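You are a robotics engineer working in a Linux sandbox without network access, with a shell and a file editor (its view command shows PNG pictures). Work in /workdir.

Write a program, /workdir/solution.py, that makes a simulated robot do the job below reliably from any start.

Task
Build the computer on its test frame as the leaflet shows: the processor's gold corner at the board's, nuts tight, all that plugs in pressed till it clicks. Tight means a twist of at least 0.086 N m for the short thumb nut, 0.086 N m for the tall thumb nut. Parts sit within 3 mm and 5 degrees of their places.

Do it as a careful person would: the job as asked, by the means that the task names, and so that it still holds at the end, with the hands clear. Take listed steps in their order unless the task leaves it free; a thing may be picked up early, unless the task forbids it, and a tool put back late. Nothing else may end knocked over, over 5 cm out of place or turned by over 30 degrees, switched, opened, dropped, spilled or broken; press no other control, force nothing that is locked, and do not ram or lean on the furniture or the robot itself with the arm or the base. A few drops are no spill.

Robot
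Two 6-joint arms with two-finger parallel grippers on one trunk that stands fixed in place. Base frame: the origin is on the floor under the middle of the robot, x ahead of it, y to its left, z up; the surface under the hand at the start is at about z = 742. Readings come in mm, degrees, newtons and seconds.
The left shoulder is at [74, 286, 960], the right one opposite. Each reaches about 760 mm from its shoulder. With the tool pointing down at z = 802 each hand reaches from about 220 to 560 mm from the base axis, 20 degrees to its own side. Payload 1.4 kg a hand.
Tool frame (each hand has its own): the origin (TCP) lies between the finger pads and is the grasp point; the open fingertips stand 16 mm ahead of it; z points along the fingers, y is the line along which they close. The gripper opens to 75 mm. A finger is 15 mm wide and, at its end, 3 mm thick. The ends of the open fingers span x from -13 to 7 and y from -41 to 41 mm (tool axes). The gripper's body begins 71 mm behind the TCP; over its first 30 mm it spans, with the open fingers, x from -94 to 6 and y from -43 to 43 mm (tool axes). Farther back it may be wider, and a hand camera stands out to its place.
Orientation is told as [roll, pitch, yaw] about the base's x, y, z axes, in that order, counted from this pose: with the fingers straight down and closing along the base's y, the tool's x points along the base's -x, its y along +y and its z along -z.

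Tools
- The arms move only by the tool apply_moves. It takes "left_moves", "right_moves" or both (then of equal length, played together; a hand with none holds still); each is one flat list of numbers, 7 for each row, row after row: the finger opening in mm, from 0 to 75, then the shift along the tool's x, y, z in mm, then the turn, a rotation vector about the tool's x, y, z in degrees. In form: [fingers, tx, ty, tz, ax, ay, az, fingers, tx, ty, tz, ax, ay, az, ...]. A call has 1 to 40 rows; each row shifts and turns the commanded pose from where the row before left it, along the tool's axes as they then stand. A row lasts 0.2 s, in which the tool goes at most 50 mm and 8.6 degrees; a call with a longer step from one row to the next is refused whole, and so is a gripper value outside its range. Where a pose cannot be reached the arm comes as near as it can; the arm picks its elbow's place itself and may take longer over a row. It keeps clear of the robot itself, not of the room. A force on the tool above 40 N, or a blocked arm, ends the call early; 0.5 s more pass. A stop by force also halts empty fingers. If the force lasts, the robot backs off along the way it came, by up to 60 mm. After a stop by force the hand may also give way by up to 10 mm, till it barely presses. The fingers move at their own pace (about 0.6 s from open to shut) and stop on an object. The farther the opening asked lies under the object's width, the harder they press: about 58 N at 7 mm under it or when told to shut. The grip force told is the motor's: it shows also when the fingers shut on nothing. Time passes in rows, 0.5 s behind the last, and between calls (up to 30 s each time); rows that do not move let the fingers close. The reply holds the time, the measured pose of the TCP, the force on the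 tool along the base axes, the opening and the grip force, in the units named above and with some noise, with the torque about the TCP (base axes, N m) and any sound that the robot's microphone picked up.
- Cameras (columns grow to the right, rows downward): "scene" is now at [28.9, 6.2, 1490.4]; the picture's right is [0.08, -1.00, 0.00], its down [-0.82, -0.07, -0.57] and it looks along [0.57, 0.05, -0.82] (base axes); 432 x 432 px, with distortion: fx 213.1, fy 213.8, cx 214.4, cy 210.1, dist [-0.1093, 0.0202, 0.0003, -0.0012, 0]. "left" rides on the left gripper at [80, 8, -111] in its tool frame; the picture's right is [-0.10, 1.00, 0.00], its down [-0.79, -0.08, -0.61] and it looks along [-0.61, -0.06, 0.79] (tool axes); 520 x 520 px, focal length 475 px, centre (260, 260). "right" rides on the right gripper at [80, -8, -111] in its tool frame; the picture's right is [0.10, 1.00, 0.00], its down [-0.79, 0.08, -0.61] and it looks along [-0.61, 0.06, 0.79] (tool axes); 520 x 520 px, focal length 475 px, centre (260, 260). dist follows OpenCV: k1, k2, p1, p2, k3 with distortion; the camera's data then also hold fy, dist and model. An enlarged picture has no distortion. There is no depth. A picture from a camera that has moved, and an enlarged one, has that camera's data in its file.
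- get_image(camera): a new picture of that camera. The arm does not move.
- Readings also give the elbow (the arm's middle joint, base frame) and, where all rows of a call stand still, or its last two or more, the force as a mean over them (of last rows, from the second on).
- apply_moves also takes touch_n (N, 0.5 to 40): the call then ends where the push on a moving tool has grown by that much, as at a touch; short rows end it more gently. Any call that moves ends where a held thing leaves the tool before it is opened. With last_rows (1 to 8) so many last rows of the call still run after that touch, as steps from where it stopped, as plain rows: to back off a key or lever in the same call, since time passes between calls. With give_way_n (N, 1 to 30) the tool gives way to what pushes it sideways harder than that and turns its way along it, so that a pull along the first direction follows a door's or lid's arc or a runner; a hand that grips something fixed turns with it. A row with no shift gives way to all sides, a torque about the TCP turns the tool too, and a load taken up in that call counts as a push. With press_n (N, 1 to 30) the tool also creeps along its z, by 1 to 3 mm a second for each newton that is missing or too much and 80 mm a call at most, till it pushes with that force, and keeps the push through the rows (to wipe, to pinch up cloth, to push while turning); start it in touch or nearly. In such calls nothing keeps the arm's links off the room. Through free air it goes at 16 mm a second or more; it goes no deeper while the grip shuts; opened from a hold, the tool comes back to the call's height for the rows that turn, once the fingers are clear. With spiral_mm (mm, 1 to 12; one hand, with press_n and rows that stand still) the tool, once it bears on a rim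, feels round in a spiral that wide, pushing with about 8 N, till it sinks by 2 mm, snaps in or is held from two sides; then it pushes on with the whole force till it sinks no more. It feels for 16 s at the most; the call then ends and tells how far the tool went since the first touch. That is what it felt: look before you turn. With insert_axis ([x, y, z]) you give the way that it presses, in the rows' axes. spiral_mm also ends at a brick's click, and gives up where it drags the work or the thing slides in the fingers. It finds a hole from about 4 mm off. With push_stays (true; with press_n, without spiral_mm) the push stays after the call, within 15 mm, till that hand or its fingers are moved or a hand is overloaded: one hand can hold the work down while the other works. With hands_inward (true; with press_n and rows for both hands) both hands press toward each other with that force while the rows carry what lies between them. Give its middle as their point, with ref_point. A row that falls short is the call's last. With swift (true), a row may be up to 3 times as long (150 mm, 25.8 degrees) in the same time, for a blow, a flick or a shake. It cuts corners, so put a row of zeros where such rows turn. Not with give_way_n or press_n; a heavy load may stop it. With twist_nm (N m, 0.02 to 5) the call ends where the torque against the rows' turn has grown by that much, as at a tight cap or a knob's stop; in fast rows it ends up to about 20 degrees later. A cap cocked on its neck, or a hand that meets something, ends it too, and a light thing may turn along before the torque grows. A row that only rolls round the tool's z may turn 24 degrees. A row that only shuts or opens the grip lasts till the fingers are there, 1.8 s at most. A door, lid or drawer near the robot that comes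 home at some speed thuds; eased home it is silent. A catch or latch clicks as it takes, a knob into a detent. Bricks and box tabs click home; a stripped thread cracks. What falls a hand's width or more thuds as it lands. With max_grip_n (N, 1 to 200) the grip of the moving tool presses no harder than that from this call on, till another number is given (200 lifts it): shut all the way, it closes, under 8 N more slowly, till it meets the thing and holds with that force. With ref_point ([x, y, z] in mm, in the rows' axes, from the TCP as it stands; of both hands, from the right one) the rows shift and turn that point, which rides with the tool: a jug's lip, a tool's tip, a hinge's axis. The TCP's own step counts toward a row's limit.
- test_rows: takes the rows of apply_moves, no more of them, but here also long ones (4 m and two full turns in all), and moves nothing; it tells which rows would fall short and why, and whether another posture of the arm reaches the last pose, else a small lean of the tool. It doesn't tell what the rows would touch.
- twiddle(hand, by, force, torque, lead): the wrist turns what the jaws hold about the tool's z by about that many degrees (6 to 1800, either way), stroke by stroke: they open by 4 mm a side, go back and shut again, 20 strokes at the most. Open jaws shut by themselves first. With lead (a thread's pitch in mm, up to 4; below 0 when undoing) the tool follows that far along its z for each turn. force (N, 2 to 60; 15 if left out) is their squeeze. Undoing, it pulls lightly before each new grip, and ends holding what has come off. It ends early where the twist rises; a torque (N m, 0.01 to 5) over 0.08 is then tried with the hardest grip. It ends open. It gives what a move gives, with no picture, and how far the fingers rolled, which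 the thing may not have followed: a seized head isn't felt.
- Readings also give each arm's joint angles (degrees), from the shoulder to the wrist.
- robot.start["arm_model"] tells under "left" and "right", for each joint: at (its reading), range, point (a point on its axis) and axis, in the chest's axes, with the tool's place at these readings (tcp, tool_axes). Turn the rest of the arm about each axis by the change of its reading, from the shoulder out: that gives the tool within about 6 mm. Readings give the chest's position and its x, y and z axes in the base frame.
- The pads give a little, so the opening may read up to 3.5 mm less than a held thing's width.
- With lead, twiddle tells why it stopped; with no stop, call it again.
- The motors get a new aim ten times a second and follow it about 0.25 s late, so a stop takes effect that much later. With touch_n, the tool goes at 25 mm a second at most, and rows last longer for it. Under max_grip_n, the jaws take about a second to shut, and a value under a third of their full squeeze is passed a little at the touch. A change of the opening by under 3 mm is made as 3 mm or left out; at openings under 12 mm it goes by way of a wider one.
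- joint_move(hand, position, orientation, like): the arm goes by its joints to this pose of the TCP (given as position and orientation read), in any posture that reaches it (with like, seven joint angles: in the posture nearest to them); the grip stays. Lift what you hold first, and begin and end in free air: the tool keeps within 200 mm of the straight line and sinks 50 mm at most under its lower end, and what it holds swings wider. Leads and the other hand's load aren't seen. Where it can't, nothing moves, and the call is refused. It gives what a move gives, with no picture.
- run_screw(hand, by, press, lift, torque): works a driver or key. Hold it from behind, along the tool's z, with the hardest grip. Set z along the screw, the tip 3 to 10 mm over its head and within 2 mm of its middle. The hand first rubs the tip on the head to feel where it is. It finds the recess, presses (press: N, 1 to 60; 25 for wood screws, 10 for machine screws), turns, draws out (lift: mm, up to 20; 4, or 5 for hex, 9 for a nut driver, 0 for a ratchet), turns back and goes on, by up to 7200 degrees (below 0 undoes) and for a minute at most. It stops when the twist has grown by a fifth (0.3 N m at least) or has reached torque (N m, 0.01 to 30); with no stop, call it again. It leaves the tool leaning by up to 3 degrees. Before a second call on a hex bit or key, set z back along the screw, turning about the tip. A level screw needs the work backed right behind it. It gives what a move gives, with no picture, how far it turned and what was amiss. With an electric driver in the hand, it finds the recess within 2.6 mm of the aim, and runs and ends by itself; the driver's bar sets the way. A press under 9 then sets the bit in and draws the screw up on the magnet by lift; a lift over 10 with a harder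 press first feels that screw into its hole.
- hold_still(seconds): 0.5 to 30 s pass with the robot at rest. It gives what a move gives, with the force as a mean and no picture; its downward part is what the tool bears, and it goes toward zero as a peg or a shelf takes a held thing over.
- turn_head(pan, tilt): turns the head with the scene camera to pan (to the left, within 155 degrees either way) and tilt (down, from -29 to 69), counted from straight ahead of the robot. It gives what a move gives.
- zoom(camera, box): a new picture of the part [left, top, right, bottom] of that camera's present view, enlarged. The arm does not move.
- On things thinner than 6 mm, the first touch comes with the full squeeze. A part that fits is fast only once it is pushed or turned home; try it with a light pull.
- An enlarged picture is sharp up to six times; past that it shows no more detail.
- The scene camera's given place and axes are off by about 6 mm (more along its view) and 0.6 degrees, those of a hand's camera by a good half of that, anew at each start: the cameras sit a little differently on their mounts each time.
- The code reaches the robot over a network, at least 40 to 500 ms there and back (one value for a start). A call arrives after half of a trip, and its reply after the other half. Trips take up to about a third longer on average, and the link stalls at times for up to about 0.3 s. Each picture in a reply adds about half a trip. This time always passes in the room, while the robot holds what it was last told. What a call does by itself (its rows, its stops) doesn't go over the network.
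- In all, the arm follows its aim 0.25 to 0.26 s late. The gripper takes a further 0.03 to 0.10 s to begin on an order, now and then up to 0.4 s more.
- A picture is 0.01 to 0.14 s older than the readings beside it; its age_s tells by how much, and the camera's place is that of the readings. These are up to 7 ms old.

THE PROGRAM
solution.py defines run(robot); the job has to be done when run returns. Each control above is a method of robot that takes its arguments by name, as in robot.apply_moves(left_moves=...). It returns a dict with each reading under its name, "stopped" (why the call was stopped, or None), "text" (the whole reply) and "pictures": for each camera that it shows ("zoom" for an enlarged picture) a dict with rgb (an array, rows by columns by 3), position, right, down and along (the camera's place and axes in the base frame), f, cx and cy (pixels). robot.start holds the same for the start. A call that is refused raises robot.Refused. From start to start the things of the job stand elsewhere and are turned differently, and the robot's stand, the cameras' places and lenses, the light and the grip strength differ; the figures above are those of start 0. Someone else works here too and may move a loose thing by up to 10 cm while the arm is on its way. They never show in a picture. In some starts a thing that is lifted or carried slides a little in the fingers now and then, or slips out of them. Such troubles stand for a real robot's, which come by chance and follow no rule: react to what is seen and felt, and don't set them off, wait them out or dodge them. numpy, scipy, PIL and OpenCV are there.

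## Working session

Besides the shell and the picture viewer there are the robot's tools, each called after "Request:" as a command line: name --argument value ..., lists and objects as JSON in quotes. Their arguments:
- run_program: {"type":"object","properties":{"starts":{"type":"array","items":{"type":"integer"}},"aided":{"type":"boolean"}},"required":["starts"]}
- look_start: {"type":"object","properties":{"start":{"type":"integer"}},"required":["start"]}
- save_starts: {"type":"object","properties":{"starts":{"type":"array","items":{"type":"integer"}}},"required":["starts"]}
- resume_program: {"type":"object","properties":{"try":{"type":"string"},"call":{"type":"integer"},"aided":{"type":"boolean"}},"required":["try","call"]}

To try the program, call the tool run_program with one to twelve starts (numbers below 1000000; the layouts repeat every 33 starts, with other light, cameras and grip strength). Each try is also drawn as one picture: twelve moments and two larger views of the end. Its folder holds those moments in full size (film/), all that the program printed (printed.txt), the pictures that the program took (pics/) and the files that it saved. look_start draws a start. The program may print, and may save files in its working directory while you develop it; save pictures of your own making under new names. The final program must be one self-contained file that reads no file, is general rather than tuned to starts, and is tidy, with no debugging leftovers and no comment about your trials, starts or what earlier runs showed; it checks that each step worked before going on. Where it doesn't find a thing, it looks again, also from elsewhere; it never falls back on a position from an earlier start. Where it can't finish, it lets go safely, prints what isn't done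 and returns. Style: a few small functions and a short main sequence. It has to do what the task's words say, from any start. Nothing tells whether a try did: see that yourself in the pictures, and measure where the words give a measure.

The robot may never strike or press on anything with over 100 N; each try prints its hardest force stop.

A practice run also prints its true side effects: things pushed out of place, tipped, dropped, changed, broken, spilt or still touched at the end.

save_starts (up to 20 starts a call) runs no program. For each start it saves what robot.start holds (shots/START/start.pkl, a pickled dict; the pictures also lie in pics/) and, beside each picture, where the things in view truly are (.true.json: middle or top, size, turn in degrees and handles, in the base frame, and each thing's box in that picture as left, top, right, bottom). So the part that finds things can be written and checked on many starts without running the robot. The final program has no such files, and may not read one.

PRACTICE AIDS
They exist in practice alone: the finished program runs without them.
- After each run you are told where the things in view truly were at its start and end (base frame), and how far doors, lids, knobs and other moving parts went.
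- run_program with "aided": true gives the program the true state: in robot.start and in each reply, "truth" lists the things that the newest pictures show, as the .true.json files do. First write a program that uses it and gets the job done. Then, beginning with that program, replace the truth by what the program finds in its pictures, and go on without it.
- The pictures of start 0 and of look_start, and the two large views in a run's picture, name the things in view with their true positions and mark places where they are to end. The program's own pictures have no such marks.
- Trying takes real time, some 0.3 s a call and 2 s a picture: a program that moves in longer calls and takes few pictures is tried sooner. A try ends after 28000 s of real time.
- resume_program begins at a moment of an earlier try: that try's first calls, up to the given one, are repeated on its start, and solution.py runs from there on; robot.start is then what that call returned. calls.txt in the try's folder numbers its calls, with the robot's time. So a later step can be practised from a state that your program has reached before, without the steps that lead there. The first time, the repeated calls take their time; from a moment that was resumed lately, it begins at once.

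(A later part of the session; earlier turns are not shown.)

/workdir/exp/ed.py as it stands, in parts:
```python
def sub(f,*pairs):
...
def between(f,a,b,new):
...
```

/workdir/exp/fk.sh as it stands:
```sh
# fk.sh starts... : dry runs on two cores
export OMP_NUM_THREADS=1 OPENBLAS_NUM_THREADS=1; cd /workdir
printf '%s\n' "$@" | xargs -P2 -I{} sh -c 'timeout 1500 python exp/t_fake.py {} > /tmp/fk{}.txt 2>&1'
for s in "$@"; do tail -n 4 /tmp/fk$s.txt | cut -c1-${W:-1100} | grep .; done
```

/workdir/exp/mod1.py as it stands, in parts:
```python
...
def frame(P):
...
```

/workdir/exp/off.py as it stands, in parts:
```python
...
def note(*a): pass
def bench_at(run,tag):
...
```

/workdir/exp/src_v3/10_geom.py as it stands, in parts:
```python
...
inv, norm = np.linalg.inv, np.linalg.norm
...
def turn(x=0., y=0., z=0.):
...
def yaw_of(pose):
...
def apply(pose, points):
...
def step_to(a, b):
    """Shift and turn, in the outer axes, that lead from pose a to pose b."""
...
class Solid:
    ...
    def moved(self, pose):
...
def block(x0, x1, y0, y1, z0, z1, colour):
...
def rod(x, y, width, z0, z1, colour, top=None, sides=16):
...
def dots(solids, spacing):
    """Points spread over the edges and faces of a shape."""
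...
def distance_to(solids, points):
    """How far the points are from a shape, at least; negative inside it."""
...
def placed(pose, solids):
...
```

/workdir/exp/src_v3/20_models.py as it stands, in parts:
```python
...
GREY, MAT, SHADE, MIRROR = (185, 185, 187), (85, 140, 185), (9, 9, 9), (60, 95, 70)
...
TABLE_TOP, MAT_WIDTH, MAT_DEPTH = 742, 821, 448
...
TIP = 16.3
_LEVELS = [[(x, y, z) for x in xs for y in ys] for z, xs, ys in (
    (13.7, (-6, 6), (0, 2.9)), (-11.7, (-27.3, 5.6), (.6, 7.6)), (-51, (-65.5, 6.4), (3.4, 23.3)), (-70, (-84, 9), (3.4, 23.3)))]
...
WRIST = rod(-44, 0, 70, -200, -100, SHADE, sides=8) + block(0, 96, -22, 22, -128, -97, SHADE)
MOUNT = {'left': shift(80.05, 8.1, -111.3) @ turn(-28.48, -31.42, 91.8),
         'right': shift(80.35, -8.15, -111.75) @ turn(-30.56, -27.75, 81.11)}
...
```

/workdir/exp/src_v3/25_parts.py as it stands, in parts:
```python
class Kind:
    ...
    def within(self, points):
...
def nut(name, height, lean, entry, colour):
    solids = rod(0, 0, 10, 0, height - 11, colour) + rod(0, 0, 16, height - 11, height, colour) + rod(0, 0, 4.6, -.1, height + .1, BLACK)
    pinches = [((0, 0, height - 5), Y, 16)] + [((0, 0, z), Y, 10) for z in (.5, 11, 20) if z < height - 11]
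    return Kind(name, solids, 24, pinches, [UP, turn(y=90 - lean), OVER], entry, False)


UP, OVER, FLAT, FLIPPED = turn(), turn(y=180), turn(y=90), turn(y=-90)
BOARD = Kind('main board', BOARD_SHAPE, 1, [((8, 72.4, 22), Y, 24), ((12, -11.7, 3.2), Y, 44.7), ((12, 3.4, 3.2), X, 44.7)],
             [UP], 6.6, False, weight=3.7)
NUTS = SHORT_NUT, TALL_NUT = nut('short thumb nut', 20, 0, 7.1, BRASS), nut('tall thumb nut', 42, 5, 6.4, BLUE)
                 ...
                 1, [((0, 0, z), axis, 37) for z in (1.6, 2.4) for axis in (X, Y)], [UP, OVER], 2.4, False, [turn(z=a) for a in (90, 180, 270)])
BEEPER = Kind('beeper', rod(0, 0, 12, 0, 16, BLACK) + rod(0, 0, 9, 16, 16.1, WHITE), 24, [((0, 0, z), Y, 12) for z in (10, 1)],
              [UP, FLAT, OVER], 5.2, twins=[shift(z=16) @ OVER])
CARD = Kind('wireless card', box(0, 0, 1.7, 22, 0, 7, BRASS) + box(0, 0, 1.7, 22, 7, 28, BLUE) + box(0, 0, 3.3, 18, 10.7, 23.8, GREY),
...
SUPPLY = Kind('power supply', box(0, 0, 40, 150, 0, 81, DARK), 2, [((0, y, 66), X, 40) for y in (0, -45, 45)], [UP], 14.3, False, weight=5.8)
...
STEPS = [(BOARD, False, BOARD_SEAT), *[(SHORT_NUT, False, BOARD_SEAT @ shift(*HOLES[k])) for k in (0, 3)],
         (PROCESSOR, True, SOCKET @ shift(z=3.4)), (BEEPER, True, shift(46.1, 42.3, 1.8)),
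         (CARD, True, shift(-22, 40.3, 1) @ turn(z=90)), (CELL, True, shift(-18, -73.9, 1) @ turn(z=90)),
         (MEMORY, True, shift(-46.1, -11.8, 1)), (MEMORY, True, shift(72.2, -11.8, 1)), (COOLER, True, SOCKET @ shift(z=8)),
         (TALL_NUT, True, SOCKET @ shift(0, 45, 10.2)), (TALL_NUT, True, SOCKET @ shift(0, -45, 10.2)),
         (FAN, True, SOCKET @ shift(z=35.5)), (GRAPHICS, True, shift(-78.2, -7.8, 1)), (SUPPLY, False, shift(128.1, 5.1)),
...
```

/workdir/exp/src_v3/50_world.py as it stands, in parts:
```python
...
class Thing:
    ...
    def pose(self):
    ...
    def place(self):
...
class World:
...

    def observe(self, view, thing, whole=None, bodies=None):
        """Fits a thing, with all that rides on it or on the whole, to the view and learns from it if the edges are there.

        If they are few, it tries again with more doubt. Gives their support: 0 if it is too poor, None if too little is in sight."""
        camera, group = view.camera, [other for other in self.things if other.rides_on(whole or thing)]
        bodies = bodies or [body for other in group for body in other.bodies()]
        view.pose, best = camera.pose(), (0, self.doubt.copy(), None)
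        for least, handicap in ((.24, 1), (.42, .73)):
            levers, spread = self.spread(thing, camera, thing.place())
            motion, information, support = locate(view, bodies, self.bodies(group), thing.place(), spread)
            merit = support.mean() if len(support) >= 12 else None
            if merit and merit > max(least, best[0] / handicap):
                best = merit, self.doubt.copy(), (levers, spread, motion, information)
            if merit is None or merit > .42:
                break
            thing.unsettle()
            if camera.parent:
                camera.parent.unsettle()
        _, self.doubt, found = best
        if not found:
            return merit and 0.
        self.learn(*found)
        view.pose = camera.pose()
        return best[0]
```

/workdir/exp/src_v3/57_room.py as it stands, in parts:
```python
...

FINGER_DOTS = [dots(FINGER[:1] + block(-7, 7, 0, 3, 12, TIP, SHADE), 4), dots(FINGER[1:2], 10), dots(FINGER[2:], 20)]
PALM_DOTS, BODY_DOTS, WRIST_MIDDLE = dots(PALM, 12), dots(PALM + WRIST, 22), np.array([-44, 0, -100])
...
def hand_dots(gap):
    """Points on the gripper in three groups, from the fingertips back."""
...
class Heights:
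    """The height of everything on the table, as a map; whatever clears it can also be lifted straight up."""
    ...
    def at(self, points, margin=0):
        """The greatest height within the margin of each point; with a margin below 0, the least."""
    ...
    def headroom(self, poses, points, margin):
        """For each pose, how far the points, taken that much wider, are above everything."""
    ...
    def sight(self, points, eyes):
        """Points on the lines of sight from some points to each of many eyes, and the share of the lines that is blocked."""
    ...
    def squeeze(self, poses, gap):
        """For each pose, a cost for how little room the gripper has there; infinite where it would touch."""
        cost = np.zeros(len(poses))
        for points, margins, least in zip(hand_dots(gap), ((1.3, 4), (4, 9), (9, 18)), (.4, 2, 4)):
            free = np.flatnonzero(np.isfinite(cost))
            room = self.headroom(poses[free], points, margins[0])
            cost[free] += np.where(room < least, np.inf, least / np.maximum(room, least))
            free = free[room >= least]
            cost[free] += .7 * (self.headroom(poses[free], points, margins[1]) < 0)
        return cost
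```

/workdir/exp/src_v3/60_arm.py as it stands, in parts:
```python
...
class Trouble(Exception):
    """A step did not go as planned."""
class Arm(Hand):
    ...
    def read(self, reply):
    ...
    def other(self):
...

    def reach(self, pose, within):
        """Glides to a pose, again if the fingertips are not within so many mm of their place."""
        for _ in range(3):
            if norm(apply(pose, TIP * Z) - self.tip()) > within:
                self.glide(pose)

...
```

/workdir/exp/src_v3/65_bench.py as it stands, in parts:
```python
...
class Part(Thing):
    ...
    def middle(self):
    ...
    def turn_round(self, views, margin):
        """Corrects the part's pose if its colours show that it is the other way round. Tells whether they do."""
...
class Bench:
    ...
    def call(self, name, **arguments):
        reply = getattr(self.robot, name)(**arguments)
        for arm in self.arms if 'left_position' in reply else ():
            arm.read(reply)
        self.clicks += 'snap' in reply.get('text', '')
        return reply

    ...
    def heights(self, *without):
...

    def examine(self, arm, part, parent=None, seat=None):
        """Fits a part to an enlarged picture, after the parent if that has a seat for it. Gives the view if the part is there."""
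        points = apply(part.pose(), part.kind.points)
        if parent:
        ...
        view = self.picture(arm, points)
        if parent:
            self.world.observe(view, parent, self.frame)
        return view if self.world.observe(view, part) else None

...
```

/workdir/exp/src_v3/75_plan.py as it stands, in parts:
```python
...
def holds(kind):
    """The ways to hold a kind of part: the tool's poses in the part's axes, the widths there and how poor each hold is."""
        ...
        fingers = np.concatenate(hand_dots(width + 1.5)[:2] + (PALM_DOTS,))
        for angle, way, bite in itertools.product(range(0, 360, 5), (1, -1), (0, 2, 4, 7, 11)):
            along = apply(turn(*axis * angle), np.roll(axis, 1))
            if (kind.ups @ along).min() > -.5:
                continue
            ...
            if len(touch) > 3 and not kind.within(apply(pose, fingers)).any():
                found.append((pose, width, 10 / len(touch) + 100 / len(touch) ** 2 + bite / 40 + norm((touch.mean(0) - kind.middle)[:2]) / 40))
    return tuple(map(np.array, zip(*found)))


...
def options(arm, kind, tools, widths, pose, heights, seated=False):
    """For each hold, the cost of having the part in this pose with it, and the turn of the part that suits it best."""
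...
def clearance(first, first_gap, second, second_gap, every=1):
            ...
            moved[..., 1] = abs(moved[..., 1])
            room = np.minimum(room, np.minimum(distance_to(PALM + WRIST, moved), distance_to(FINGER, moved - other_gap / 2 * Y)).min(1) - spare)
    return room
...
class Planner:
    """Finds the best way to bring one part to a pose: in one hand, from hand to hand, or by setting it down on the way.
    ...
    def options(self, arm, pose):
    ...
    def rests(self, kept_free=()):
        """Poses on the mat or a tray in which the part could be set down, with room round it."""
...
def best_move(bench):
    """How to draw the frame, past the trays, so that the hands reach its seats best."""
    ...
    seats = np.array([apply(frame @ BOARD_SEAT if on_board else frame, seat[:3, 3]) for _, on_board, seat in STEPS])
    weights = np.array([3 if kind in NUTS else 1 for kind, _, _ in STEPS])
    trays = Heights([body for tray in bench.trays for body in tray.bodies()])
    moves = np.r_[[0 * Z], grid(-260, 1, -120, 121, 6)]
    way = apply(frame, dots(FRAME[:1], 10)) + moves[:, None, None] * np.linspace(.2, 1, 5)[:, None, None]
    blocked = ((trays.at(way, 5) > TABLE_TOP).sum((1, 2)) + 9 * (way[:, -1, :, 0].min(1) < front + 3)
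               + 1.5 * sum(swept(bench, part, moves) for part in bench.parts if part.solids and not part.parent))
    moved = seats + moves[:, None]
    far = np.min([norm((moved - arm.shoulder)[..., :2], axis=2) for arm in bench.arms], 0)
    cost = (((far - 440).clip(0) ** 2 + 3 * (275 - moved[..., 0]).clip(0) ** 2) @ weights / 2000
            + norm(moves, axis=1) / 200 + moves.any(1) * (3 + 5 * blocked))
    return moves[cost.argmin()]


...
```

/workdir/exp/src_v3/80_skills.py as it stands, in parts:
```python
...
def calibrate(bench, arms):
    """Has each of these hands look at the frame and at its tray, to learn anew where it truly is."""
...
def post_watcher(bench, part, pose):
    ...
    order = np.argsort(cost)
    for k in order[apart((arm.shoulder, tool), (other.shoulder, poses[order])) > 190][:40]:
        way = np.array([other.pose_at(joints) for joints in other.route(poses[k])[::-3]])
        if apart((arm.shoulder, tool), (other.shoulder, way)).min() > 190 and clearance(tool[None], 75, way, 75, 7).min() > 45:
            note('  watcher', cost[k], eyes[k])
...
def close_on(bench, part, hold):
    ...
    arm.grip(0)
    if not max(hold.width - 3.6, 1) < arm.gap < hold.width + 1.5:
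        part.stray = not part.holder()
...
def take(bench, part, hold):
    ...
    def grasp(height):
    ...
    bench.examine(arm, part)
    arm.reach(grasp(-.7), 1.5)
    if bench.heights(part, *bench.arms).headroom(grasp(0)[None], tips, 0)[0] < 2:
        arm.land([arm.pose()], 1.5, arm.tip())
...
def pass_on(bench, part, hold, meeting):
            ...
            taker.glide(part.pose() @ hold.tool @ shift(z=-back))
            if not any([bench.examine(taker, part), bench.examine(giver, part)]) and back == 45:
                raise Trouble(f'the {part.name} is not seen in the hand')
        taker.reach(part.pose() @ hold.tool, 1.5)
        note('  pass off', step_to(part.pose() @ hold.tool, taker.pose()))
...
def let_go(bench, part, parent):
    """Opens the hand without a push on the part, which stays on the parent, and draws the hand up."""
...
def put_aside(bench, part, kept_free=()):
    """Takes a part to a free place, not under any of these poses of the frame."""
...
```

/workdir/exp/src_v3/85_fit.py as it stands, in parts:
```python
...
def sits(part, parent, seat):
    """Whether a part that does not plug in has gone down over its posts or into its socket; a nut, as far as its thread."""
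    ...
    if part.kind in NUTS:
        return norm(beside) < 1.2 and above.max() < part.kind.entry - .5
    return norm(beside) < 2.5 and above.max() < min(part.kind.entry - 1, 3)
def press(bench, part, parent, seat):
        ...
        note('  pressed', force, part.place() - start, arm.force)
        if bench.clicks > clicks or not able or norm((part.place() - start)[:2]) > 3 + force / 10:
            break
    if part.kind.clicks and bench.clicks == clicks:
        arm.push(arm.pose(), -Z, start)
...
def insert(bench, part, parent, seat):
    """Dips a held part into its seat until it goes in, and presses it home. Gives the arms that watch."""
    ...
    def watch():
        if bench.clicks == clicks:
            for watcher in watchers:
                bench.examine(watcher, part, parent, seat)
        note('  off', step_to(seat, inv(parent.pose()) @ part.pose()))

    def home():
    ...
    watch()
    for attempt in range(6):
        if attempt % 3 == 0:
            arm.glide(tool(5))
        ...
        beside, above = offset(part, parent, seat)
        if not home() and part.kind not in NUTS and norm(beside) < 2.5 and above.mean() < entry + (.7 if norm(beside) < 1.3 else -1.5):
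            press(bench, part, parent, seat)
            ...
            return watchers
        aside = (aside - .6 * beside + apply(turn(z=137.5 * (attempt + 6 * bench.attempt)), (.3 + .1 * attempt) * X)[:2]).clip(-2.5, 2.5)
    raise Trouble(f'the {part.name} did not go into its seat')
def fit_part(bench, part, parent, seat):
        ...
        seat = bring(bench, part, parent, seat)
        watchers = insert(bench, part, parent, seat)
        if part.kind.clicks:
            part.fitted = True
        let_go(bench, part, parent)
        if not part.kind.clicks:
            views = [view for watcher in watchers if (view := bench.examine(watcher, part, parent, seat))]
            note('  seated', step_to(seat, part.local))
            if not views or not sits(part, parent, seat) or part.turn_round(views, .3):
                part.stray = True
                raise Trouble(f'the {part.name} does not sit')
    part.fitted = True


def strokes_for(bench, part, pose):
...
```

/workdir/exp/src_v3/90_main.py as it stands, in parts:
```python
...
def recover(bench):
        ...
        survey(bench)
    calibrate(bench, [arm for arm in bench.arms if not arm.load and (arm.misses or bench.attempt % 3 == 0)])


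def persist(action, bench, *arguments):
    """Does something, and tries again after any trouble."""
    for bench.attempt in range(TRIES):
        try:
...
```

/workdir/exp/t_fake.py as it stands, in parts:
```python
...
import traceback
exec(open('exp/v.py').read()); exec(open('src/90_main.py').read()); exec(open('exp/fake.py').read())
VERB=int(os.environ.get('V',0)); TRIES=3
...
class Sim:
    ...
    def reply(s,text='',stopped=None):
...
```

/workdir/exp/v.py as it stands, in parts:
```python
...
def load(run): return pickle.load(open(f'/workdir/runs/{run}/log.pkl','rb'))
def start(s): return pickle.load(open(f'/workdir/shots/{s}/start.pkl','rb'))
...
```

```bash
cd /workdir && cat > /tmp/e.py <<'E'
exec(open('exp/ed.py').read())
between('20_models.py',"_LEVELS = [[","MOUNT = {",'''

def taper(*levels):
    """A shape through rectangles that are given as (z, xs, ys)."""
    rings = [[(x, y, z) for x in xs for y in ys] for z, xs, ys in levels]
    return [Solid(a + b, SHADE) for a, b in zip(rings, rings[1:])]


# A finger as the cameras see it, and the room that it takes.
FINGER = taper((13.7, (-6, 6), (0, 2.9)), (-11.7, (-27.3, 5.6), (.6, 7.6)), (-51, (-65.5, 6.4), (3.4, 23.3)), (-70, (-84, 9), (3.4, 23.3)))
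FINGER_BULK = taper((TIP, (-7, 7), (0, 3)), (10, (-9, 7), (0, 3.2)), (-11.7, (-29, 7), (.6, 7.8)), (-38, (-58, 7), (2.5, 18.5)),
                    (-48, (-82, 7), (3.4, 22.5)), (-59, (-97, 8), (3.4, 26)), (-70, (-99, 9), (3.4, 28)))
FINGERS = FINGER, placed(np.diag([1., -1, 1, 1]), FINGER)
PALM = block(-96, 11, -50, 50, -100, -70, SHADE) + taper((-47, (-80, -70), (-47, 47)), (-59, (-97, -70), (-47, 47)), (-70, (-99, -70), (-47, 47)))
WRIST = rod(-44, 0, 70, -200, -100, SHADE, sides=8) + block(0, 96, -22, 22, -128, -97, SHADE)
''')
sub('57_room.py',"[dots(FINGER[:1] + block(-7, 7, 0, 3, 12, TIP, SHADE), 4), dots(FINGER[1:2], 10), dots(FINGER[2:], 20)]",
 "[dots(FINGER_BULK[:2], 4), dots(FINGER_BULK[2:4], 10), dots(FINGER_BULK[4:], 20)]",
 "for points, margins, least in zip(hand_dots(gap), ((1.3, 4), (4, 9), (9, 18)), (.4, 2, 4)):","for points, margins, least, price in zip(hand_dots(gap), ((1.3, 4), (4, 9), (8, 18)), (.4, 2, 4), (1.2, .7, .7)):",
 "cost[free] += .7 * (","cost[free] += price * (")
sub('75_plan.py',"distance_to(FINGER, moved","distance_to(FINGER_BULK, moved",
 '''(0, 2, 4, 7, 11)):
            along = apply(turn(*axis * angle), np.roll(axis, 1))
            if (kind.ups @ along).min() > -.5:''','''(0, 2, 4, 7, 11)):
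            along = apply(turn(*axis * angle), np.roll(axis, 1))
            if (kind.ups @ along).min() > -.5 or axis is Z and len(kind.turns) > 4 and angle:''',
 '''                found.append((pose, width, 10 / len(touch) + 100 / len(touch) ** 2 + bite / 40 + norm((touch.mean(0) - kind.middle)[:2]) / 40))
''','''                tight = any(kind.within(apply(pose, fingers + off)).any() for off in (4 * X, -4 * X, 2 * Z))
                found.append((pose, width, 10 / len(touch) + 100 / len(touch) ** 2 + bite / 40 + 2 * tight
                              + norm((touch.mean(0) - kind.middle)[:2]) / 40))
''',
 '''    blocked = ((trays.at(way, 5) > TABLE_TOP).sum((1, 2)) + 9 * (way[:, -1, :, 0].min(1) < front + 3)
''','''    blocked = ((trays.at(way, 5) > TABLE_TOP).sum((1, 2))
''',
 '''    return moves[cost.argmin()]
''','''    cost[1:][way[1:, -1, :, 0].min(1) < front + 3] = np.inf
    return moves[cost.argmin()]
''')
sub('25_parts.py','''for z in (.5, 11, 20) if z < height - 11]''','''for z in (.5, 11, 20) if z < height - 11]
    pinches += [((0, 0, height / 2), Z, height)]''',
 "24, [((0, 0, z), Y, 12) for z in (10, 1)],\n              [UP, FLAT, OVER], 5.2,","24,\n              [((0, 0, z), Y, 12) for z in (10, 1)] + [((0, 0, 8), Z, 16)], [UP, FLAT, OVER], 5.2,")
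sub('50_world.py',"def observe(self, view, thing, whole=None, bodies=None):","def observe(self, view, thing, whole=None, bodies=None, firm=False):",
 "If they are few, it tries again with more doubt. Gives their support: 0 if it is too poor, None if too little is in sight.",
 "If they are few, and unless firm, it tries again with more doubt.\n        Gives their support: 0 if it is too poor, None if too little is in sight.",
 "view.pose, best = camera.pose(), (0, self.doubt.copy(), None)","view.pose, best, total = camera.pose(), (0, self.doubt.copy(), None), 0",
 '''            if merit and merit > max(least, best[0] / handicap):
                best = merit, self.doubt.copy(), (levers, spread, motion, information)
            if merit is None or merit > .42:
                break
''','''            if merit and merit > max(least, best[0] / handicap) and support.sum() > total:
                best = merit, self.doubt.copy(), (levers, spread, motion, information)
            if merit is None or merit > .42 or firm:
                break
            total = support.sum()
''')
sub('65_bench.py',"self.clicks += 'snap' in reply.get('text', '')","words = re.findall(r'\\w+', reply.get('text', ''))\n        self.clicks += ('snap' in words) - ('pop' in words)",
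 "def examine(self, arm, part, parent=None, seat=None):","def examine(self, arm, part, parent=None, seat=None, firm=False):",
 "self.world.observe(view, parent, self.frame)","self.world.observe(view, parent, self.frame, firm=firm)",
 "return view if self.world.observe(view, part) else None","return view if self.world.observe(view, part, firm=firm) else None")
sub('80_skills.py',"poses[order])) > 190]","poses[order])) > 200]","(other.shoulder, way)).min() > 190","(other.shoulder, way)).min() > 200",
 "max(hold.width - 3.6, 1)","max(hold.width - 4.5, 1)",
 '''    arm.reach(grasp(-.7), 1.5)
''','''    arm.reach(grasp(-.7), 1.5, 1)
    if step_to(grasp(0), arm.pose())[2] > 3:
        part.stray = True
        raise Trouble(f'the fingers do not get down beside the {part.name}')
    arm.reach(grasp(-.7), 1.5, 2)
''',
 '''and back == 45:
''','''and back == 45:
                part.stray = True
''')
sub('60_arm.py',"def reach(self, pose, within):","def reach(self, pose, within, times=3):","        for _ in range(3):\n            if norm(apply(pose, TIP * Z)","        for _ in range(times):\n            if norm(apply(pose, TIP * Z)")
sub('85_fit.py',"return norm(beside) < 1.2 and above.max() < part.kind.entry - .5","return norm(beside) < 2.5 and above.max() < part.kind.entry - max(.5, norm(beside) - .3)",
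 "> 3 + force / 10:","> 3 + force / 10 + part.kind.entry / 5:",
 "if part.kind.clicks and bench.clicks == clicks:","if part.kind.clicks and bench.clicks <= clicks:",
 '''        if bench.clicks == clicks:
            for watcher in watchers:
                bench.examine(watcher, part, parent, seat)
        note('  off', step_to(seat, inv(parent.pose()) @ part.pose()))
''','''        seen = False
        for watcher in watchers if bench.clicks <= clicks else ():
            seen |= bool(bench.examine(watcher, part, parent, seat, seen))
        note('  off', step_to(seat, inv(parent.pose()) @ part.pose()))
        return seen
''',
 '''    watch()
    for attempt in range(6):''','''    if not watch() and len(watchers) > 1:
        part.stray = True
        raise Trouble(f'the {part.name} is not seen in the hand')
    for attempt in range(9):''',
 "if not home() and part.kind not in NUTS and norm(beside) < 2.5 and above.mean() < entry + (.7 if norm(beside) < 1.3 else -1.5):",
 "if not home() and part.kind not in NUTS and norm(beside) < 3.5 and above.mean() < entry + (.7 if norm(beside) < 1.3 else -1.5):",
 "aside - .6 * beside","aside - .45 * beside","attempt + 6 * bench.attempt","attempt + 9 * bench.attempt",
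 '''        watchers = insert(bench, part, parent, seat)
        if part.kind.clicks:
            part.fitted = True
        let_go(bench, part, parent)
        if not part.kind.clicks:
            views = [view for watcher in watchers if (view := bench.examine(watcher, part, parent, seat))]
            note('  seated', step_to(seat, part.local))
            if not views or not sits(part, parent, seat) or part.turn_round(views, .3):
                part.stray = True
                raise Trouble(f'the {part.name} does not sit')
''','''        watchers = insert(bench, part, parent, seat)
        part.fitted, clicks = part.kind.clicks, bench.clicks
        let_go(bench, part, parent)
        if part.kind.clicks:
            part.fitted = bench.clicks >= clicks
        else:
            views = [view for watcher in watchers if (view := bench.examine(watcher, part, parent, seat))]
            note('  seated', step_to(seat, part.local))
            part.fitted = bool(views) and sits(part, parent, seat) and not part.turn_round(views, .3)
        if not part.fitted:
            part.stray = True
            raise Trouble(f'the {part.name} does not sit')
''')
sub('90_main.py','''    calibrate(bench, [arm for arm in bench.arms if not arm.load and (arm.misses or bench.attempt % 3 == 0)])
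''','''    calibrate(bench, [arm for arm in bench.arms if not arm.load and (arm.misses or bench.attempt % 3 == 0)])
    for arm in bench.arms:
        if arm.load and arm.load.stray:
            arm.load.stray = False
            put_aside(bench, arm.load)
''')
E
python /tmp/e.py && cat > /tmp/a.py <<'E'
exec(open('exp/off.py').read())
for s in range(12,20):
    import os
    print(s,[f for f in os.listdir(f'runs/024_start{s}') if f.endswith('pkl')])
    b=bench_at(f'024_start{s}','c')
    L=dict(table=b.table.pose(),frame=b.frame.pose(),trays=[t.pose() for t in b.trays],parts=[p.pose() if p.solids else None for p in b.parts])
    pickle.dump(L,open(f'exp/lay{s}.pkl','wb'))
    print(' table',L['table'][:2,3],'frame',L['frame'][:2,3],round(yaw_of(L['frame'])),'rtray',L['trays'][1][:2,3],'move',best_move(b),[ (p.name[:5],*np.round(p.middle()).astype(int).tolist()) if p.solids else None for p in b.parts[12:]])
for k in dict.fromkeys(k for k,_,_ in STEPS):
    t=time.time(); h=holds(k); print(k.name,len(h[0]),np.round(np.percentile(h[2],[0,25,50,75]),2),'%.1fs'%(time.time()-t))
E
python /tmp/a.py; ls shots | tr '\n' ' '
```

```text
12 ['probe.pkl', 'seen.pkl', 'state_0.pkl', 'state_c.pkl', 'state_s.pkl']
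 table [248. 367.] frame [480.02   4.82] 0 rtray [ 491.33 -227.93] move [-74.  12.   0.] [('power', 520, -377, 787), ('coole', 455, -155, 749), ('finne', 277, -233, 761), ('tall ', 418, 201, 751), ('tall ', 420, 351, 754), ('short', 281, 327, 748), ('short', 369, 368, 749), ('beepe', 313, 231, 756)]
13 ['probe.pkl', 'seen.pkl', 'state_0.pkl', 'state_c.pkl', 'state_s.pkl']
 table [202. 365.] frame [425.19 -21.67] 2 rtray [ 419.94 -249.52] move [-14.  42.   0.] [('power', 435, -411, 788), ('coole', 441, -191, 750), ('finne', 264, -253, 764), ('tall ', 370, 261, 756), ('tall ', 369, 370, 751), ('short', 220, 347, 750), ('short', 231, 226, 747), ('beepe', 233, 57, 747)]
14 ['probe.pkl', 'seen.pkl', 'state_0.pkl', 'state_c.pkl', 'state_s.pkl']
 table [302. 419.] frame [527.94 -48.57] 180 rtray [ 521.5  -198.45] move [-68. -12.   0.] [('power', 537, -361, 787), ('coole', 367, -365, 753), ('finne', 384, -242, 763), ('tall ', 455, 343, 768), ('tall ', 463, 252, 760), ('short', 327, 357, 753), ('short', 336, 311, 755), ('beepe', 563, 96, 746)]
15 ['probe.pkl', 'seen.pkl', 'state_0.pkl', 'state_c.pkl', 'state_s.pkl']
 table [262. 437.] frame [509.77  64.42] -8 rtray [ 478.4  -184.36] move [-74.  30.   0.] [('power', 500, -353, 787), ('coole', 290, -89, 752), ('finne', 337, -225, 768), ('tall ', 454, 318, 754), ('tall ', 435, 393, 756), ('short', 379, 314, 758), ('short', 283, 339, 751), ('beepe', 303, 170, 750)]
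16 ['probe.pkl', 'seen.pkl', 'state_0.pkl', 'state_c.pkl', 'state_s.pkl']
 table [160. 429.] frame [443.12  19.17] 159 rtray [ 429.12 -187.93] move [-56. -24.   0.] [('power', 443, -350, 787), ('coole', 293, -341, 756), ('finne', 285, -250, 769), ('tall ', 385, 291, 757), ('tall ', 430, 427, 753), ('short', 241, 362, 750), ('short', 242, 315, 753), ('beepe', 498, 425, 747)]
17 ['probe.pkl', 'seen.pkl', 'state_0.pkl', 'state_c.pkl', 'state_s.pkl']
 table [306. 475.] frame [572.97  65.8 ] -92 rtray [ 525.28 -142.81] move [-146.   24.    0.] [('power', 543, -306, 784), ('coole', 380, -23, 748), ('finne', 380, -300, 772), ('tall ', 497, 352, 756), ('tall ', 475, 458, 751), ('short', 336, 351, 750), ('short', 332, 468, 752), ('beepe', 432, 174, 747)]
18 ['probe.pkl', 'seen.pkl', 'state_0.pkl', 'state_c.pkl', 'state_s.pkl']
 table [190. 367.] frame [418.54 -42.16] -90 rtray [ 370.39 -238.81] move [-56.   6.   0.] [('power', 388, -402, 785), ('coole', 212, -357, 754), ('finne', 214, -240, 766), ('tall ', 330, 272, 757), ('tall ', 340, 357, 754), ('short', 235, 365, 753), None, ('beepe', 558, -72, 752)]
19 ['probe.pkl', 'seen.pkl', 'state_0.pkl', 'state_c.pkl', 'state_s.pkl']
 table [258. 317.] frame [ 542.44 -101.15] 88 rtray [ 474.06 -297.75] move [-164.   36.    0.] [('power', 490, -460, 788), ('coole', 339, -453, 756), ('finne', 310, -293, 769), ('tall ', 451, 220, 769), ('tall ', 434, 308, 754), ('short', 337, 295, 754), ('short', 319, 56, 752), ('beepe', 348, -140, 753)]
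main board 288 [1.94 2.06 2.11 2.21] 1.2s
short thumb nut 940 [0.47 0.6  0.72 1.55] 0.8s
processor 1940 [0.62 0.82 0.95 1.19] 1.8s
beeper 1396 [0.33 0.61 0.77 1.21] 0.9s
wireless card 798 [0.31 0.39 2.1  2.91] 0.6s
coin cell 810 [0.37 0.57 1.91 2.28] 0.4s
memory module 1448 [0.29 1.41 3.14 5.49] 1.1s
finned cooler 1469 [0.25 0.37 0.67 0.78] 1.2s
tall thumb nut 2160 [0.28 0.63 0.84 1.58] 1.7s
cooler fan 750 [0.34 0.41 0.82 0.87] 1.0s
graphics card 1108 [0.25 1.1  1.34 3.78] 1.0s
power supply 678 [0.16 0.37 1.29 1.44] 0.3s
solid state drive 1100 [0.09 0.32 0.4  0.56] 0.8s
boot stick 1700 [0.09 0.36 0.45 0.52] 0.9s
aerial 1804 [0.25 0.57 0.69 0.86] 1.1s
0 1 10 11 12 13 14 15 16 17 18 19 2 3 4 5 6 7 8 9 
```

```bash
cd /workdir && time W=520 bash exp/fk.sh 14 2 12 13 15 16
```

```text
14 H[-68. -12.]|0 TROUBLE no way is free to take the main board to its seat|1 l10r115=9 T5|2 l12r107=10 T3|3 l0=11 r5=8|4 l28r97=10|5 l45=5 w6|6 l25=2|7 r35=3|8 r10=1|9 r15=1|10 l35=2 T3|11 l29r101=6 T4|12 r15=2|13 r10l90=26 l5r90=16|14 r15=1|15 r40=3|16 r40=4|17 l30=2 w6|18 r40=3|19 r40=3 sim 1687 cpu 64
2 H[-56.  24.]|0 l5=2|1 l1=13 l0r90=9 T3|2 l40=3 T3|3 l15=15 l0=4|4 l20=16 l5r90=9|5 l0=1|6 l10=2|7 r0=1|8 r15=1|9 l10=5|10 l28=5 T2|11 l0=1 T3|12 TROUBLE no way is free to take the cooler fan to its seat|13 r0l90=17 l5r90=8|14 r50=4|15 r20=1|16 r40=4 w7|17 l0=2|18 r5=1|19 r25=2 sim 1628 cpu 68
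12 H[-74.  12.]|0 l10=4|1 l10r90=9 T3|2 l1=9 l50=6 T3|3 l0=3|4 l14r90=9 w6|5 l0=1|6 l5=1|7 r5=1|8 r15=1|9 r0=1|10 l46=5 T3|11 l15r86=7 w6 T3|12 r5=1|13 r5=1|14 r45=3|15 r40=2|16 r35=2|17 r50=9|18 r35=2 w6|19 r55=10 sim 1479 cpu 46
13 H[-14.  42.]|0 l10=4|1 l15=9 l30=6 T3|2 l5=9 l5r90=9 T3|3 l0=4|4 r4l89=9|5 l0=1|6 l5=1|7 r5=1|8 r15=1|9 r5=1|10 l1=8 l45=4 T3|11 l40=4 T3|12 r5=1|13 r5=1|14 r50=3|15 r40=3|16 r25=2|17 r45=5|18 r20=1|19 r60l45=9 sim 1582 cpu 59
15 H[-74.  30.]|0 l5=6|1 l17r117=9 T3|2 l0=7 l40=4 w6 T3|3 l0=4|4 l10r80=11|5 l0=1|6 l5=1|7 r15=1|8 r30=2|9 r20=1|10 l7r113=6 T3|11 l35=4 T3|12 l5=1|13 r15=1|14 r55=4|15 r50=7|16 r35=2|17 l0r90=12 l0r125=6|18 r30=2|19 r60l45=9 sim 1644 cpu 64
16 H[-56. -24.]|0 l10=4|1 l4r94=9 T3|2 l3=8 l40=4 T2|3 l0=4 w6|4 l7r88=10|5 l20=2|6 l10=1|7 r15=1|8 r10=1|9 r5=1|10 l25=3 T3|11 l18r106=9 T3|12 r10=2|13 r10l90=17 l20r90=8|14 r5=1|15 r25=1|16 r25=3|17 l10=1 w6|18 r35=2|19 r35=2 w6 sim 1623 cpu 52
real	3m0.472s
user	5m48.209s
sys	0m4.800s
```

```bash
cd /workdir && cat > /tmp/at.py <<'E'
P=Planner(b,part,parent.pose()@seat); print('start',P.start[:3,3],yaw_of(P.start),'seat',P.seat[:3,3],yaw_of(P.seat),'frame',b.frame.place(), 'table',b.table.place())
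for arm in b.arms:
    a,c=P.options(arm,P.start)[0],P.options(arm,P.seat)[0]
    print(arm.side,'start',np.isfinite(a).sum(),a.min(),'seat',np.isfinite(c).sum(),c.min(),'both',(a+c).min())
    for nm,v in(('start',a),('seat',c)):
        for k in np.argsort(v)[:4]:
            if np.isfinite(v[k]): print('   ',nm,round(v[k],1),P.widths[k],P.tools[k][:3,3],P.tools[k][:3,2],P.tools[k][:3,0])
R=list(P.rests()); print(len(R),[r[:3,3].round().tolist() for r in R[:8]])
H=b.heights(*b.arms).maps[0]; im=cv2.applyColorMap(np.uint8(((H-735)*4).clip(0,255)),cv2.COLORMAP_TURBO)[::-1,::-1][60:600,160:1120]; cv2.imwrite('/tmp/m%d.png'%s,im)
E
(AT=0 python exp/t_fake.py 14 & AT=12 python exp/t_fake.py 2 > /tmp/o2.txt; wait; cat /tmp/o2.txt); python -c "
import cv2,numpy as np
cv2.imwrite('/tmp/m.png',np.vstack([cv2.imread('/tmp/m14.png'),cv2.imread('/tmp/m2.png')]))"
```

```text
start [583.56 274.31 763.75] -86.78857018363168 seat [498.54 -65.41 764.54] 179.78928197452692 frame [459.96 -60.57 748.95] table [302. 419. 742.]
left start 22 2.5803277601589505 seat 16 3.233082060900431 both inf
    start 2.6 44.7 [  9.17 -11.7   19.25] [ 0.17  0.   -0.98] [ 0.98 -0.    0.17]
    start 2.6 44.7 [  9.52 -11.7   17.28] [ 0.17  0.   -0.98] [ 0.98 -0.    0.17]
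    start 2.7 44.7 [ 10.75 -11.7   17.45] [ 0.09  0.   -1.  ] [ 1.   -0.    0.09]
    start 3.0 44.7 [ 10.58 -11.7   19.44] [ 0.09  0.   -1.  ] [ 1.   -0.    0.09]
    seat 3.2 44.7 [ 18.89 -11.7   17.97] [-0.42  0.   -0.91] [ 0.91  0.   -0.42]
    seat 4.0 24.0 [20.49 72.4  32.48] [-0.77  0.   -0.64] [ 0.64  0.   -0.77]
    seat 4.0 24.0 [18.95 72.4  31.19] [-0.77  0.   -0.64] [ 0.64  0.   -0.77]
    seat 4.1 24.0 [17.42 72.4  29.91] [-0.77  0.   -0.64] [ 0.64  0.   -0.77]
right start 0 inf seat 83 1.3075089058154403 both inf
    seat 1.3 24.0 [10.83 72.4  38.05] [-0.17  0.   -0.98] [ 0.98  0.   -0.17]
    seat 1.3 24.0 [10.48 72.4  36.08] [-0.17  0.   -0.98] [ 0.98  0.   -0.17]
    seat 1.3 24.0 [12.22 72.4  37.74] [-0.26  0.   -0.97] [ 0.97  0.   -0.26]
    seat 1.3 24.0 [10.14 72.4  34.11] [-0.17  0.   -0.98] [ 0.98  0.   -0.17]
0 []
start [ 184.92 -355.85  748.15] -103.46951367798474 seat [372.35  19.71 800.02] 83.77995800651257 frame [368.26  46.91 748.92] table [186. 431. 742.]
left start 0 inf seat 280 0.5560038238299133 both inf
    seat 0.6 60 [ 0.    1.25 22.25] [ 0.   -0.09 -1.  ] [ 0.    1.   -0.09]
    seat 0.6 60 [ 0.   -1.25 22.25] [ 0.    0.09 -1.  ] [ 0.   -1.   -0.09]
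    seat 0.6 60 [ 0.   -2.48 22.08] [ 0.    0.17 -0.98] [ 0.   -0.98 -0.17]
    seat 0.6 60 [ 0.    2.48 22.08] [ 0.   -0.17 -0.98] [ 0.    0.98 -0.17]
right start 0 inf seat 254 0.6319642049809147 both inf
    seat 0.6 60 [ 0.   -2.48 22.08] [ 0.    0.17 -0.98] [ 0.   -0.98 -0.17]
    seat 0.6 60 [ 0.    2.48 22.08] [ 0.   -0.17 -0.98] [ 0.    0.98 -0.17]
    seat 0.6 60 [ 0.   -2.14 20.11] [ 0.    0.17 -0.98] [ 0.   -0.98 -0.17]
    seat 0.6 60 [ 0.    2.14 20.11] [ 0.   -0.17 -0.98] [ 0.    0.98 -0.17]
8 [[422.0, 317.0, 748.0], [542.0, -91.0, 742.0], [558.0, 253.0, 742.0], [558.0, 77.0, 742.0], [550.0, -75.0, 742.0], [238.0, -195.0, 748.0], [254.0, -307.0, 748.0], [542.0, 5.0, 742.0]]
```

View /tmp/m.png

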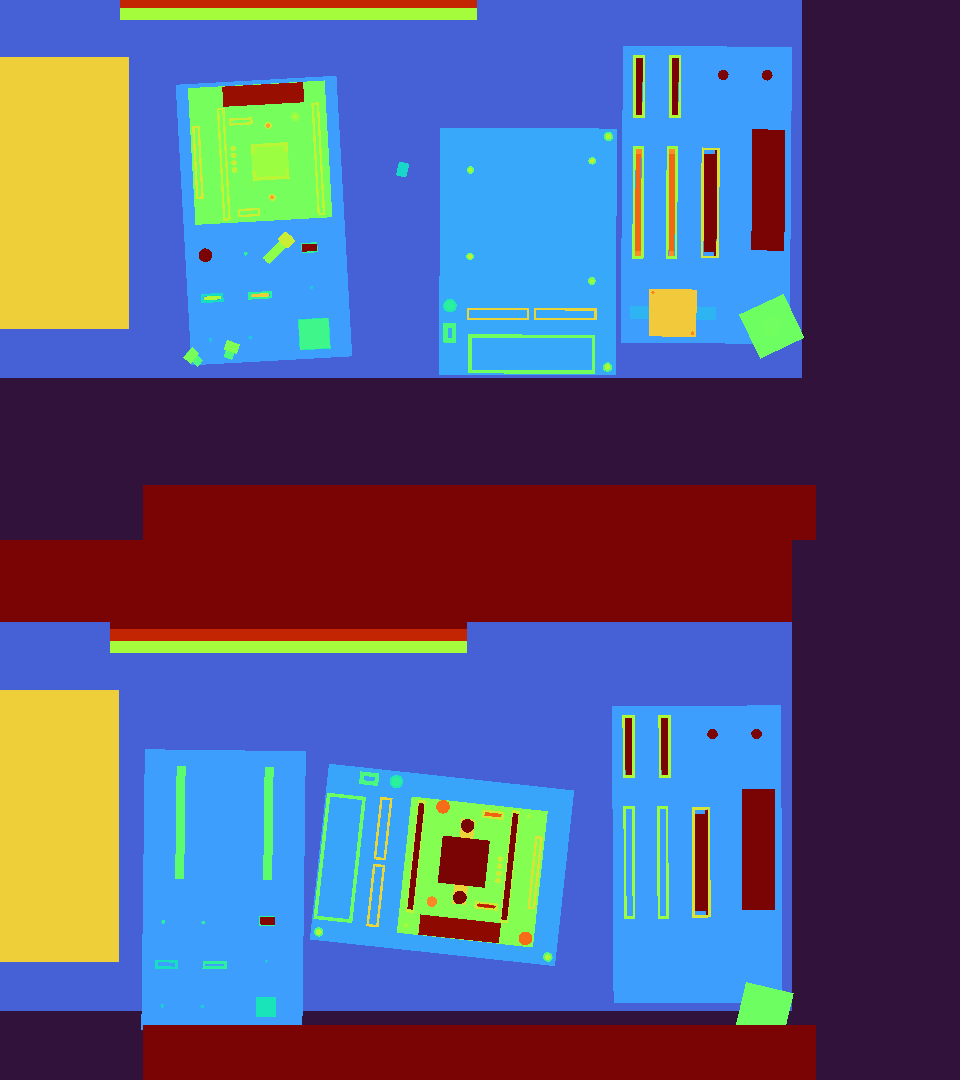

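```bash
cd /workdir && grep -A12 "STEP 12" runs/023_start2/trace.txt | grep way | cut -c1-200; cat > /tmp/e.py <<'E'
exec(open('exp/ed.py').read())
between('57_room.py',"        for points, margins, least, price in zip(","        return cost\n",'''        for points, least, margins, prices in zip(hand_dots(gap), (.4, 2, 4), ((1.3, 4), (2.5, 5, 9), (4, 9, 18)), ((1.2,), (1.5, .7), (1.5, .7))):
            free = np.flatnonzero(np.isfinite(cost))
            room = self.headroom(poses[free], points, margins[0])
            cost[free] += np.where(room < least, np.inf, least / np.maximum(room, least))
            free = free[room >= least]
            cost[free] += sum(price * (self.headroom(poses[free], points, margin) < 0) for margin, price in zip(margins[1:], prices))
''')
between('75_plan.py',"    weights = np.array([3 if kind in NUTS","    trays = Heights(","    kinds = [kind for kind, _, _ in STEPS]\n")
between('75_plan.py',"    far = np.min([norm((moved - arm.shoulder)","    cost[1:][way",'''    left, right = (norm((moved - arm.shoulder)[..., :2], axis=2) for arm in bench.arms)
    awkward = (np.minimum(left, right) - 440).clip(0) ** 2 + 3 * (275 - moved[..., 0]).clip(0) ** 2
    heavy = (left[:, kinds.index(BOARD)] - 490).clip(0) ** 2 + (right[:, kinds.index(SUPPLY)] - 540).clip(0) ** 2
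    cost = awkward @ [3 if kind in NUTS else 1 for kind in kinds] / 2000 + heavy / 100 + norm(moves, axis=1) / 200 + moves.any(1) * (3 + 5 * blocked)
''')
E
python /tmp/e.py; time W=520 bash exp/fk.sh 14 2 17 18 19 0 1 3 4 5
```

```text
811 t1642 way [('right', np.int64(60), array([-0. , -5.6, 23.3]), 13)] 8.64 [384.1   6.6 800.1]
14 H[-68.  90.]|0 l10=6|1 l10r119=10 T12|2 l12r112=10 T3|3 l5=5|4 l5r89=9|5 l25=2|6 l15=1|7 r45=5|8 r20=1|9 r25=2|10 l20=2 T4|11 l19r111=6 T3|12 r35=3|13 r15l90=25 r5l90=15|14 r15=1|15 r40=2|16 r40=4|17 l10=2|18 r45=4|19 r40=3 sim 1834 cpu 59
2 H[-56.   0.]|0 l5=2|1 l1=13 l5r90=8 T3|2 l40=3 T3|3 l15=15 l0=4|4 l9r86=9|5 l0=1|6 l15=2|7 r0=1|8 r10=1|9 r10=4|10 l28=4 T2|11 l0=1 T3|12 TROUBLE no way is free to take the cooler fan to its seat|13 r0l90=17 l5r90=8|14 r40=3|15 r15=1|16 r25=3 w6|17 l0=2|18 r5=1|19 r25=2 sim 1607 cpu 61
17 H[-146.   24.]|0 l25=7|1 l0=8 l30=7 l0=1 T3|2 l28=3 T2|3 l0=3|4 l0=13 l0=12 TROUBLE the beeper does not come to hand l5r83=10 (43s)|5 l0=1|6 l0=1|7 r50=5|8 r20=1|9 r30=2|10 l40=4 T3|11 l3r122=5 T3|12 l25=2|13 r20l90=17 r20l90=7|14 r15=1|15 r40=4|16 r40=3|17 l5=1|18 r50=10 r1l112=5|19 r40=3 sim 1903 cpu 108
18 H[-56.   6.]|0 l10=4|1 l45=6 T3|2 l5=9 l5r95=8 T3|3 l0=4|4 r25=15 l10r85=9|5 l5=1|6 l0=1|7 r5=1|8 r0=1|9 r5=1|10 r40=5 T3|11 l1r116=6 T3|12 r5=5|13 r15=1|14 r0=0|15 r0=1|16 r10=1|17 l5=3|18 r30=2|19 r5=1 sim 1579 cpu 58
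19 H[-164.   36.]|0 TROUBLE no way is free to take the main board to its seat|1 l3r102=8 T3|2 l20r105=9 T3|3 l15=4|4 r30l175=8|5 l15=1|6 l35=3|7 r0=1|8 r5=1|9 r0=1|10 l0=1 T2|11 l3r93=5 T3|12 r0=1|13 r55l45=9|14 r15=1|15 r25=4 w6|16 r30=3|17 l10=3|18 r30=2|19 r35=3 sim 1646 cpu 58
0 H[-20.  24.]|0 l10=4|1 l20r137=9 T3|2 l28=5 T2|3 l0=3|4 l31r114=10|5 l5=1|6 l0=1|7 r30=2|8 r10=1|9 l0=1|10 l14r110=6 T3|11 l2r106=5 T2|12 r25=2|13 r40=3|14 r5=1|15 r25=1|16 r20=1|17 l0=2|18 r60=10 r4l111=5|19 r25=2 sim 1552 cpu 48
1 H[-80. -36.]|0 l10=4|1 l0=8 l45=5 T3|2 l12r90=10 T2|3 l0=4|4 l12r82=9 w6|5 l0=1|6 l15=2|7 r0=1|8 r5=1|9 r0=1|10 l21r91=6 T3|11 l30=4 T3|12 r5=1|13 r0=1|14 r30=2|15 r25=2|16 r20=1|17 r45=8|18 r25=2|19 r35=4 sim 1502 cpu 46
3 H[-170.   36.]|0 l10=6|1 l9=9 r50=6 T3|2 l10r110=9 T2|3 l0=3|4 l3=12 l0r86=9|5 l10=1|6 l0=1|7 r10=1|8 r5=1|9 r0=1|10 l7r83=5 T3|11 l6r84=5 T2|12 r0=1|13 r15=1|14 r10=1|15 r30=2|16 r30=2|17 l10=5|18 r30=2|19 r35=2 sim 1633 cpu 55
4 H[-152.   12.]|0 l25=8|1 l1=7 l35=4 T3|2 l27=3 T2|3 l0=3|4 r50l160=9|5 l10=1|6 l0=1|7 r25=2|8 r15=1|9 r15=1|10 l0=1 T3|11 l29=4 T3|12 r20=2|13 r40=3|14 r20=1|15 r40=6|16 r40=6|17 l5=2|18 r60=10 r1l110=5|19 r45=4 sim 1583 cpu 51
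5 H[-176.   12.]|0 l10=5|1 l10r110=9 T3|2 l5r89=9 T2|3 l0=3|4 r15l110=12|5 l5=1|6 l0=1|7 r10=1|8 r0=1|9 r0=1|10 l5r88=5 T3|11 l22r106=9 T2|12 r0=1|13 r15=1|14 r10=1|15 r30=2|16 r30=2|17 l10=7|18 r35=3|19 r35=2 sim 1583 cpu 54
real	5m26.134s
user	9m48.614s
sys	0m8.483s
```

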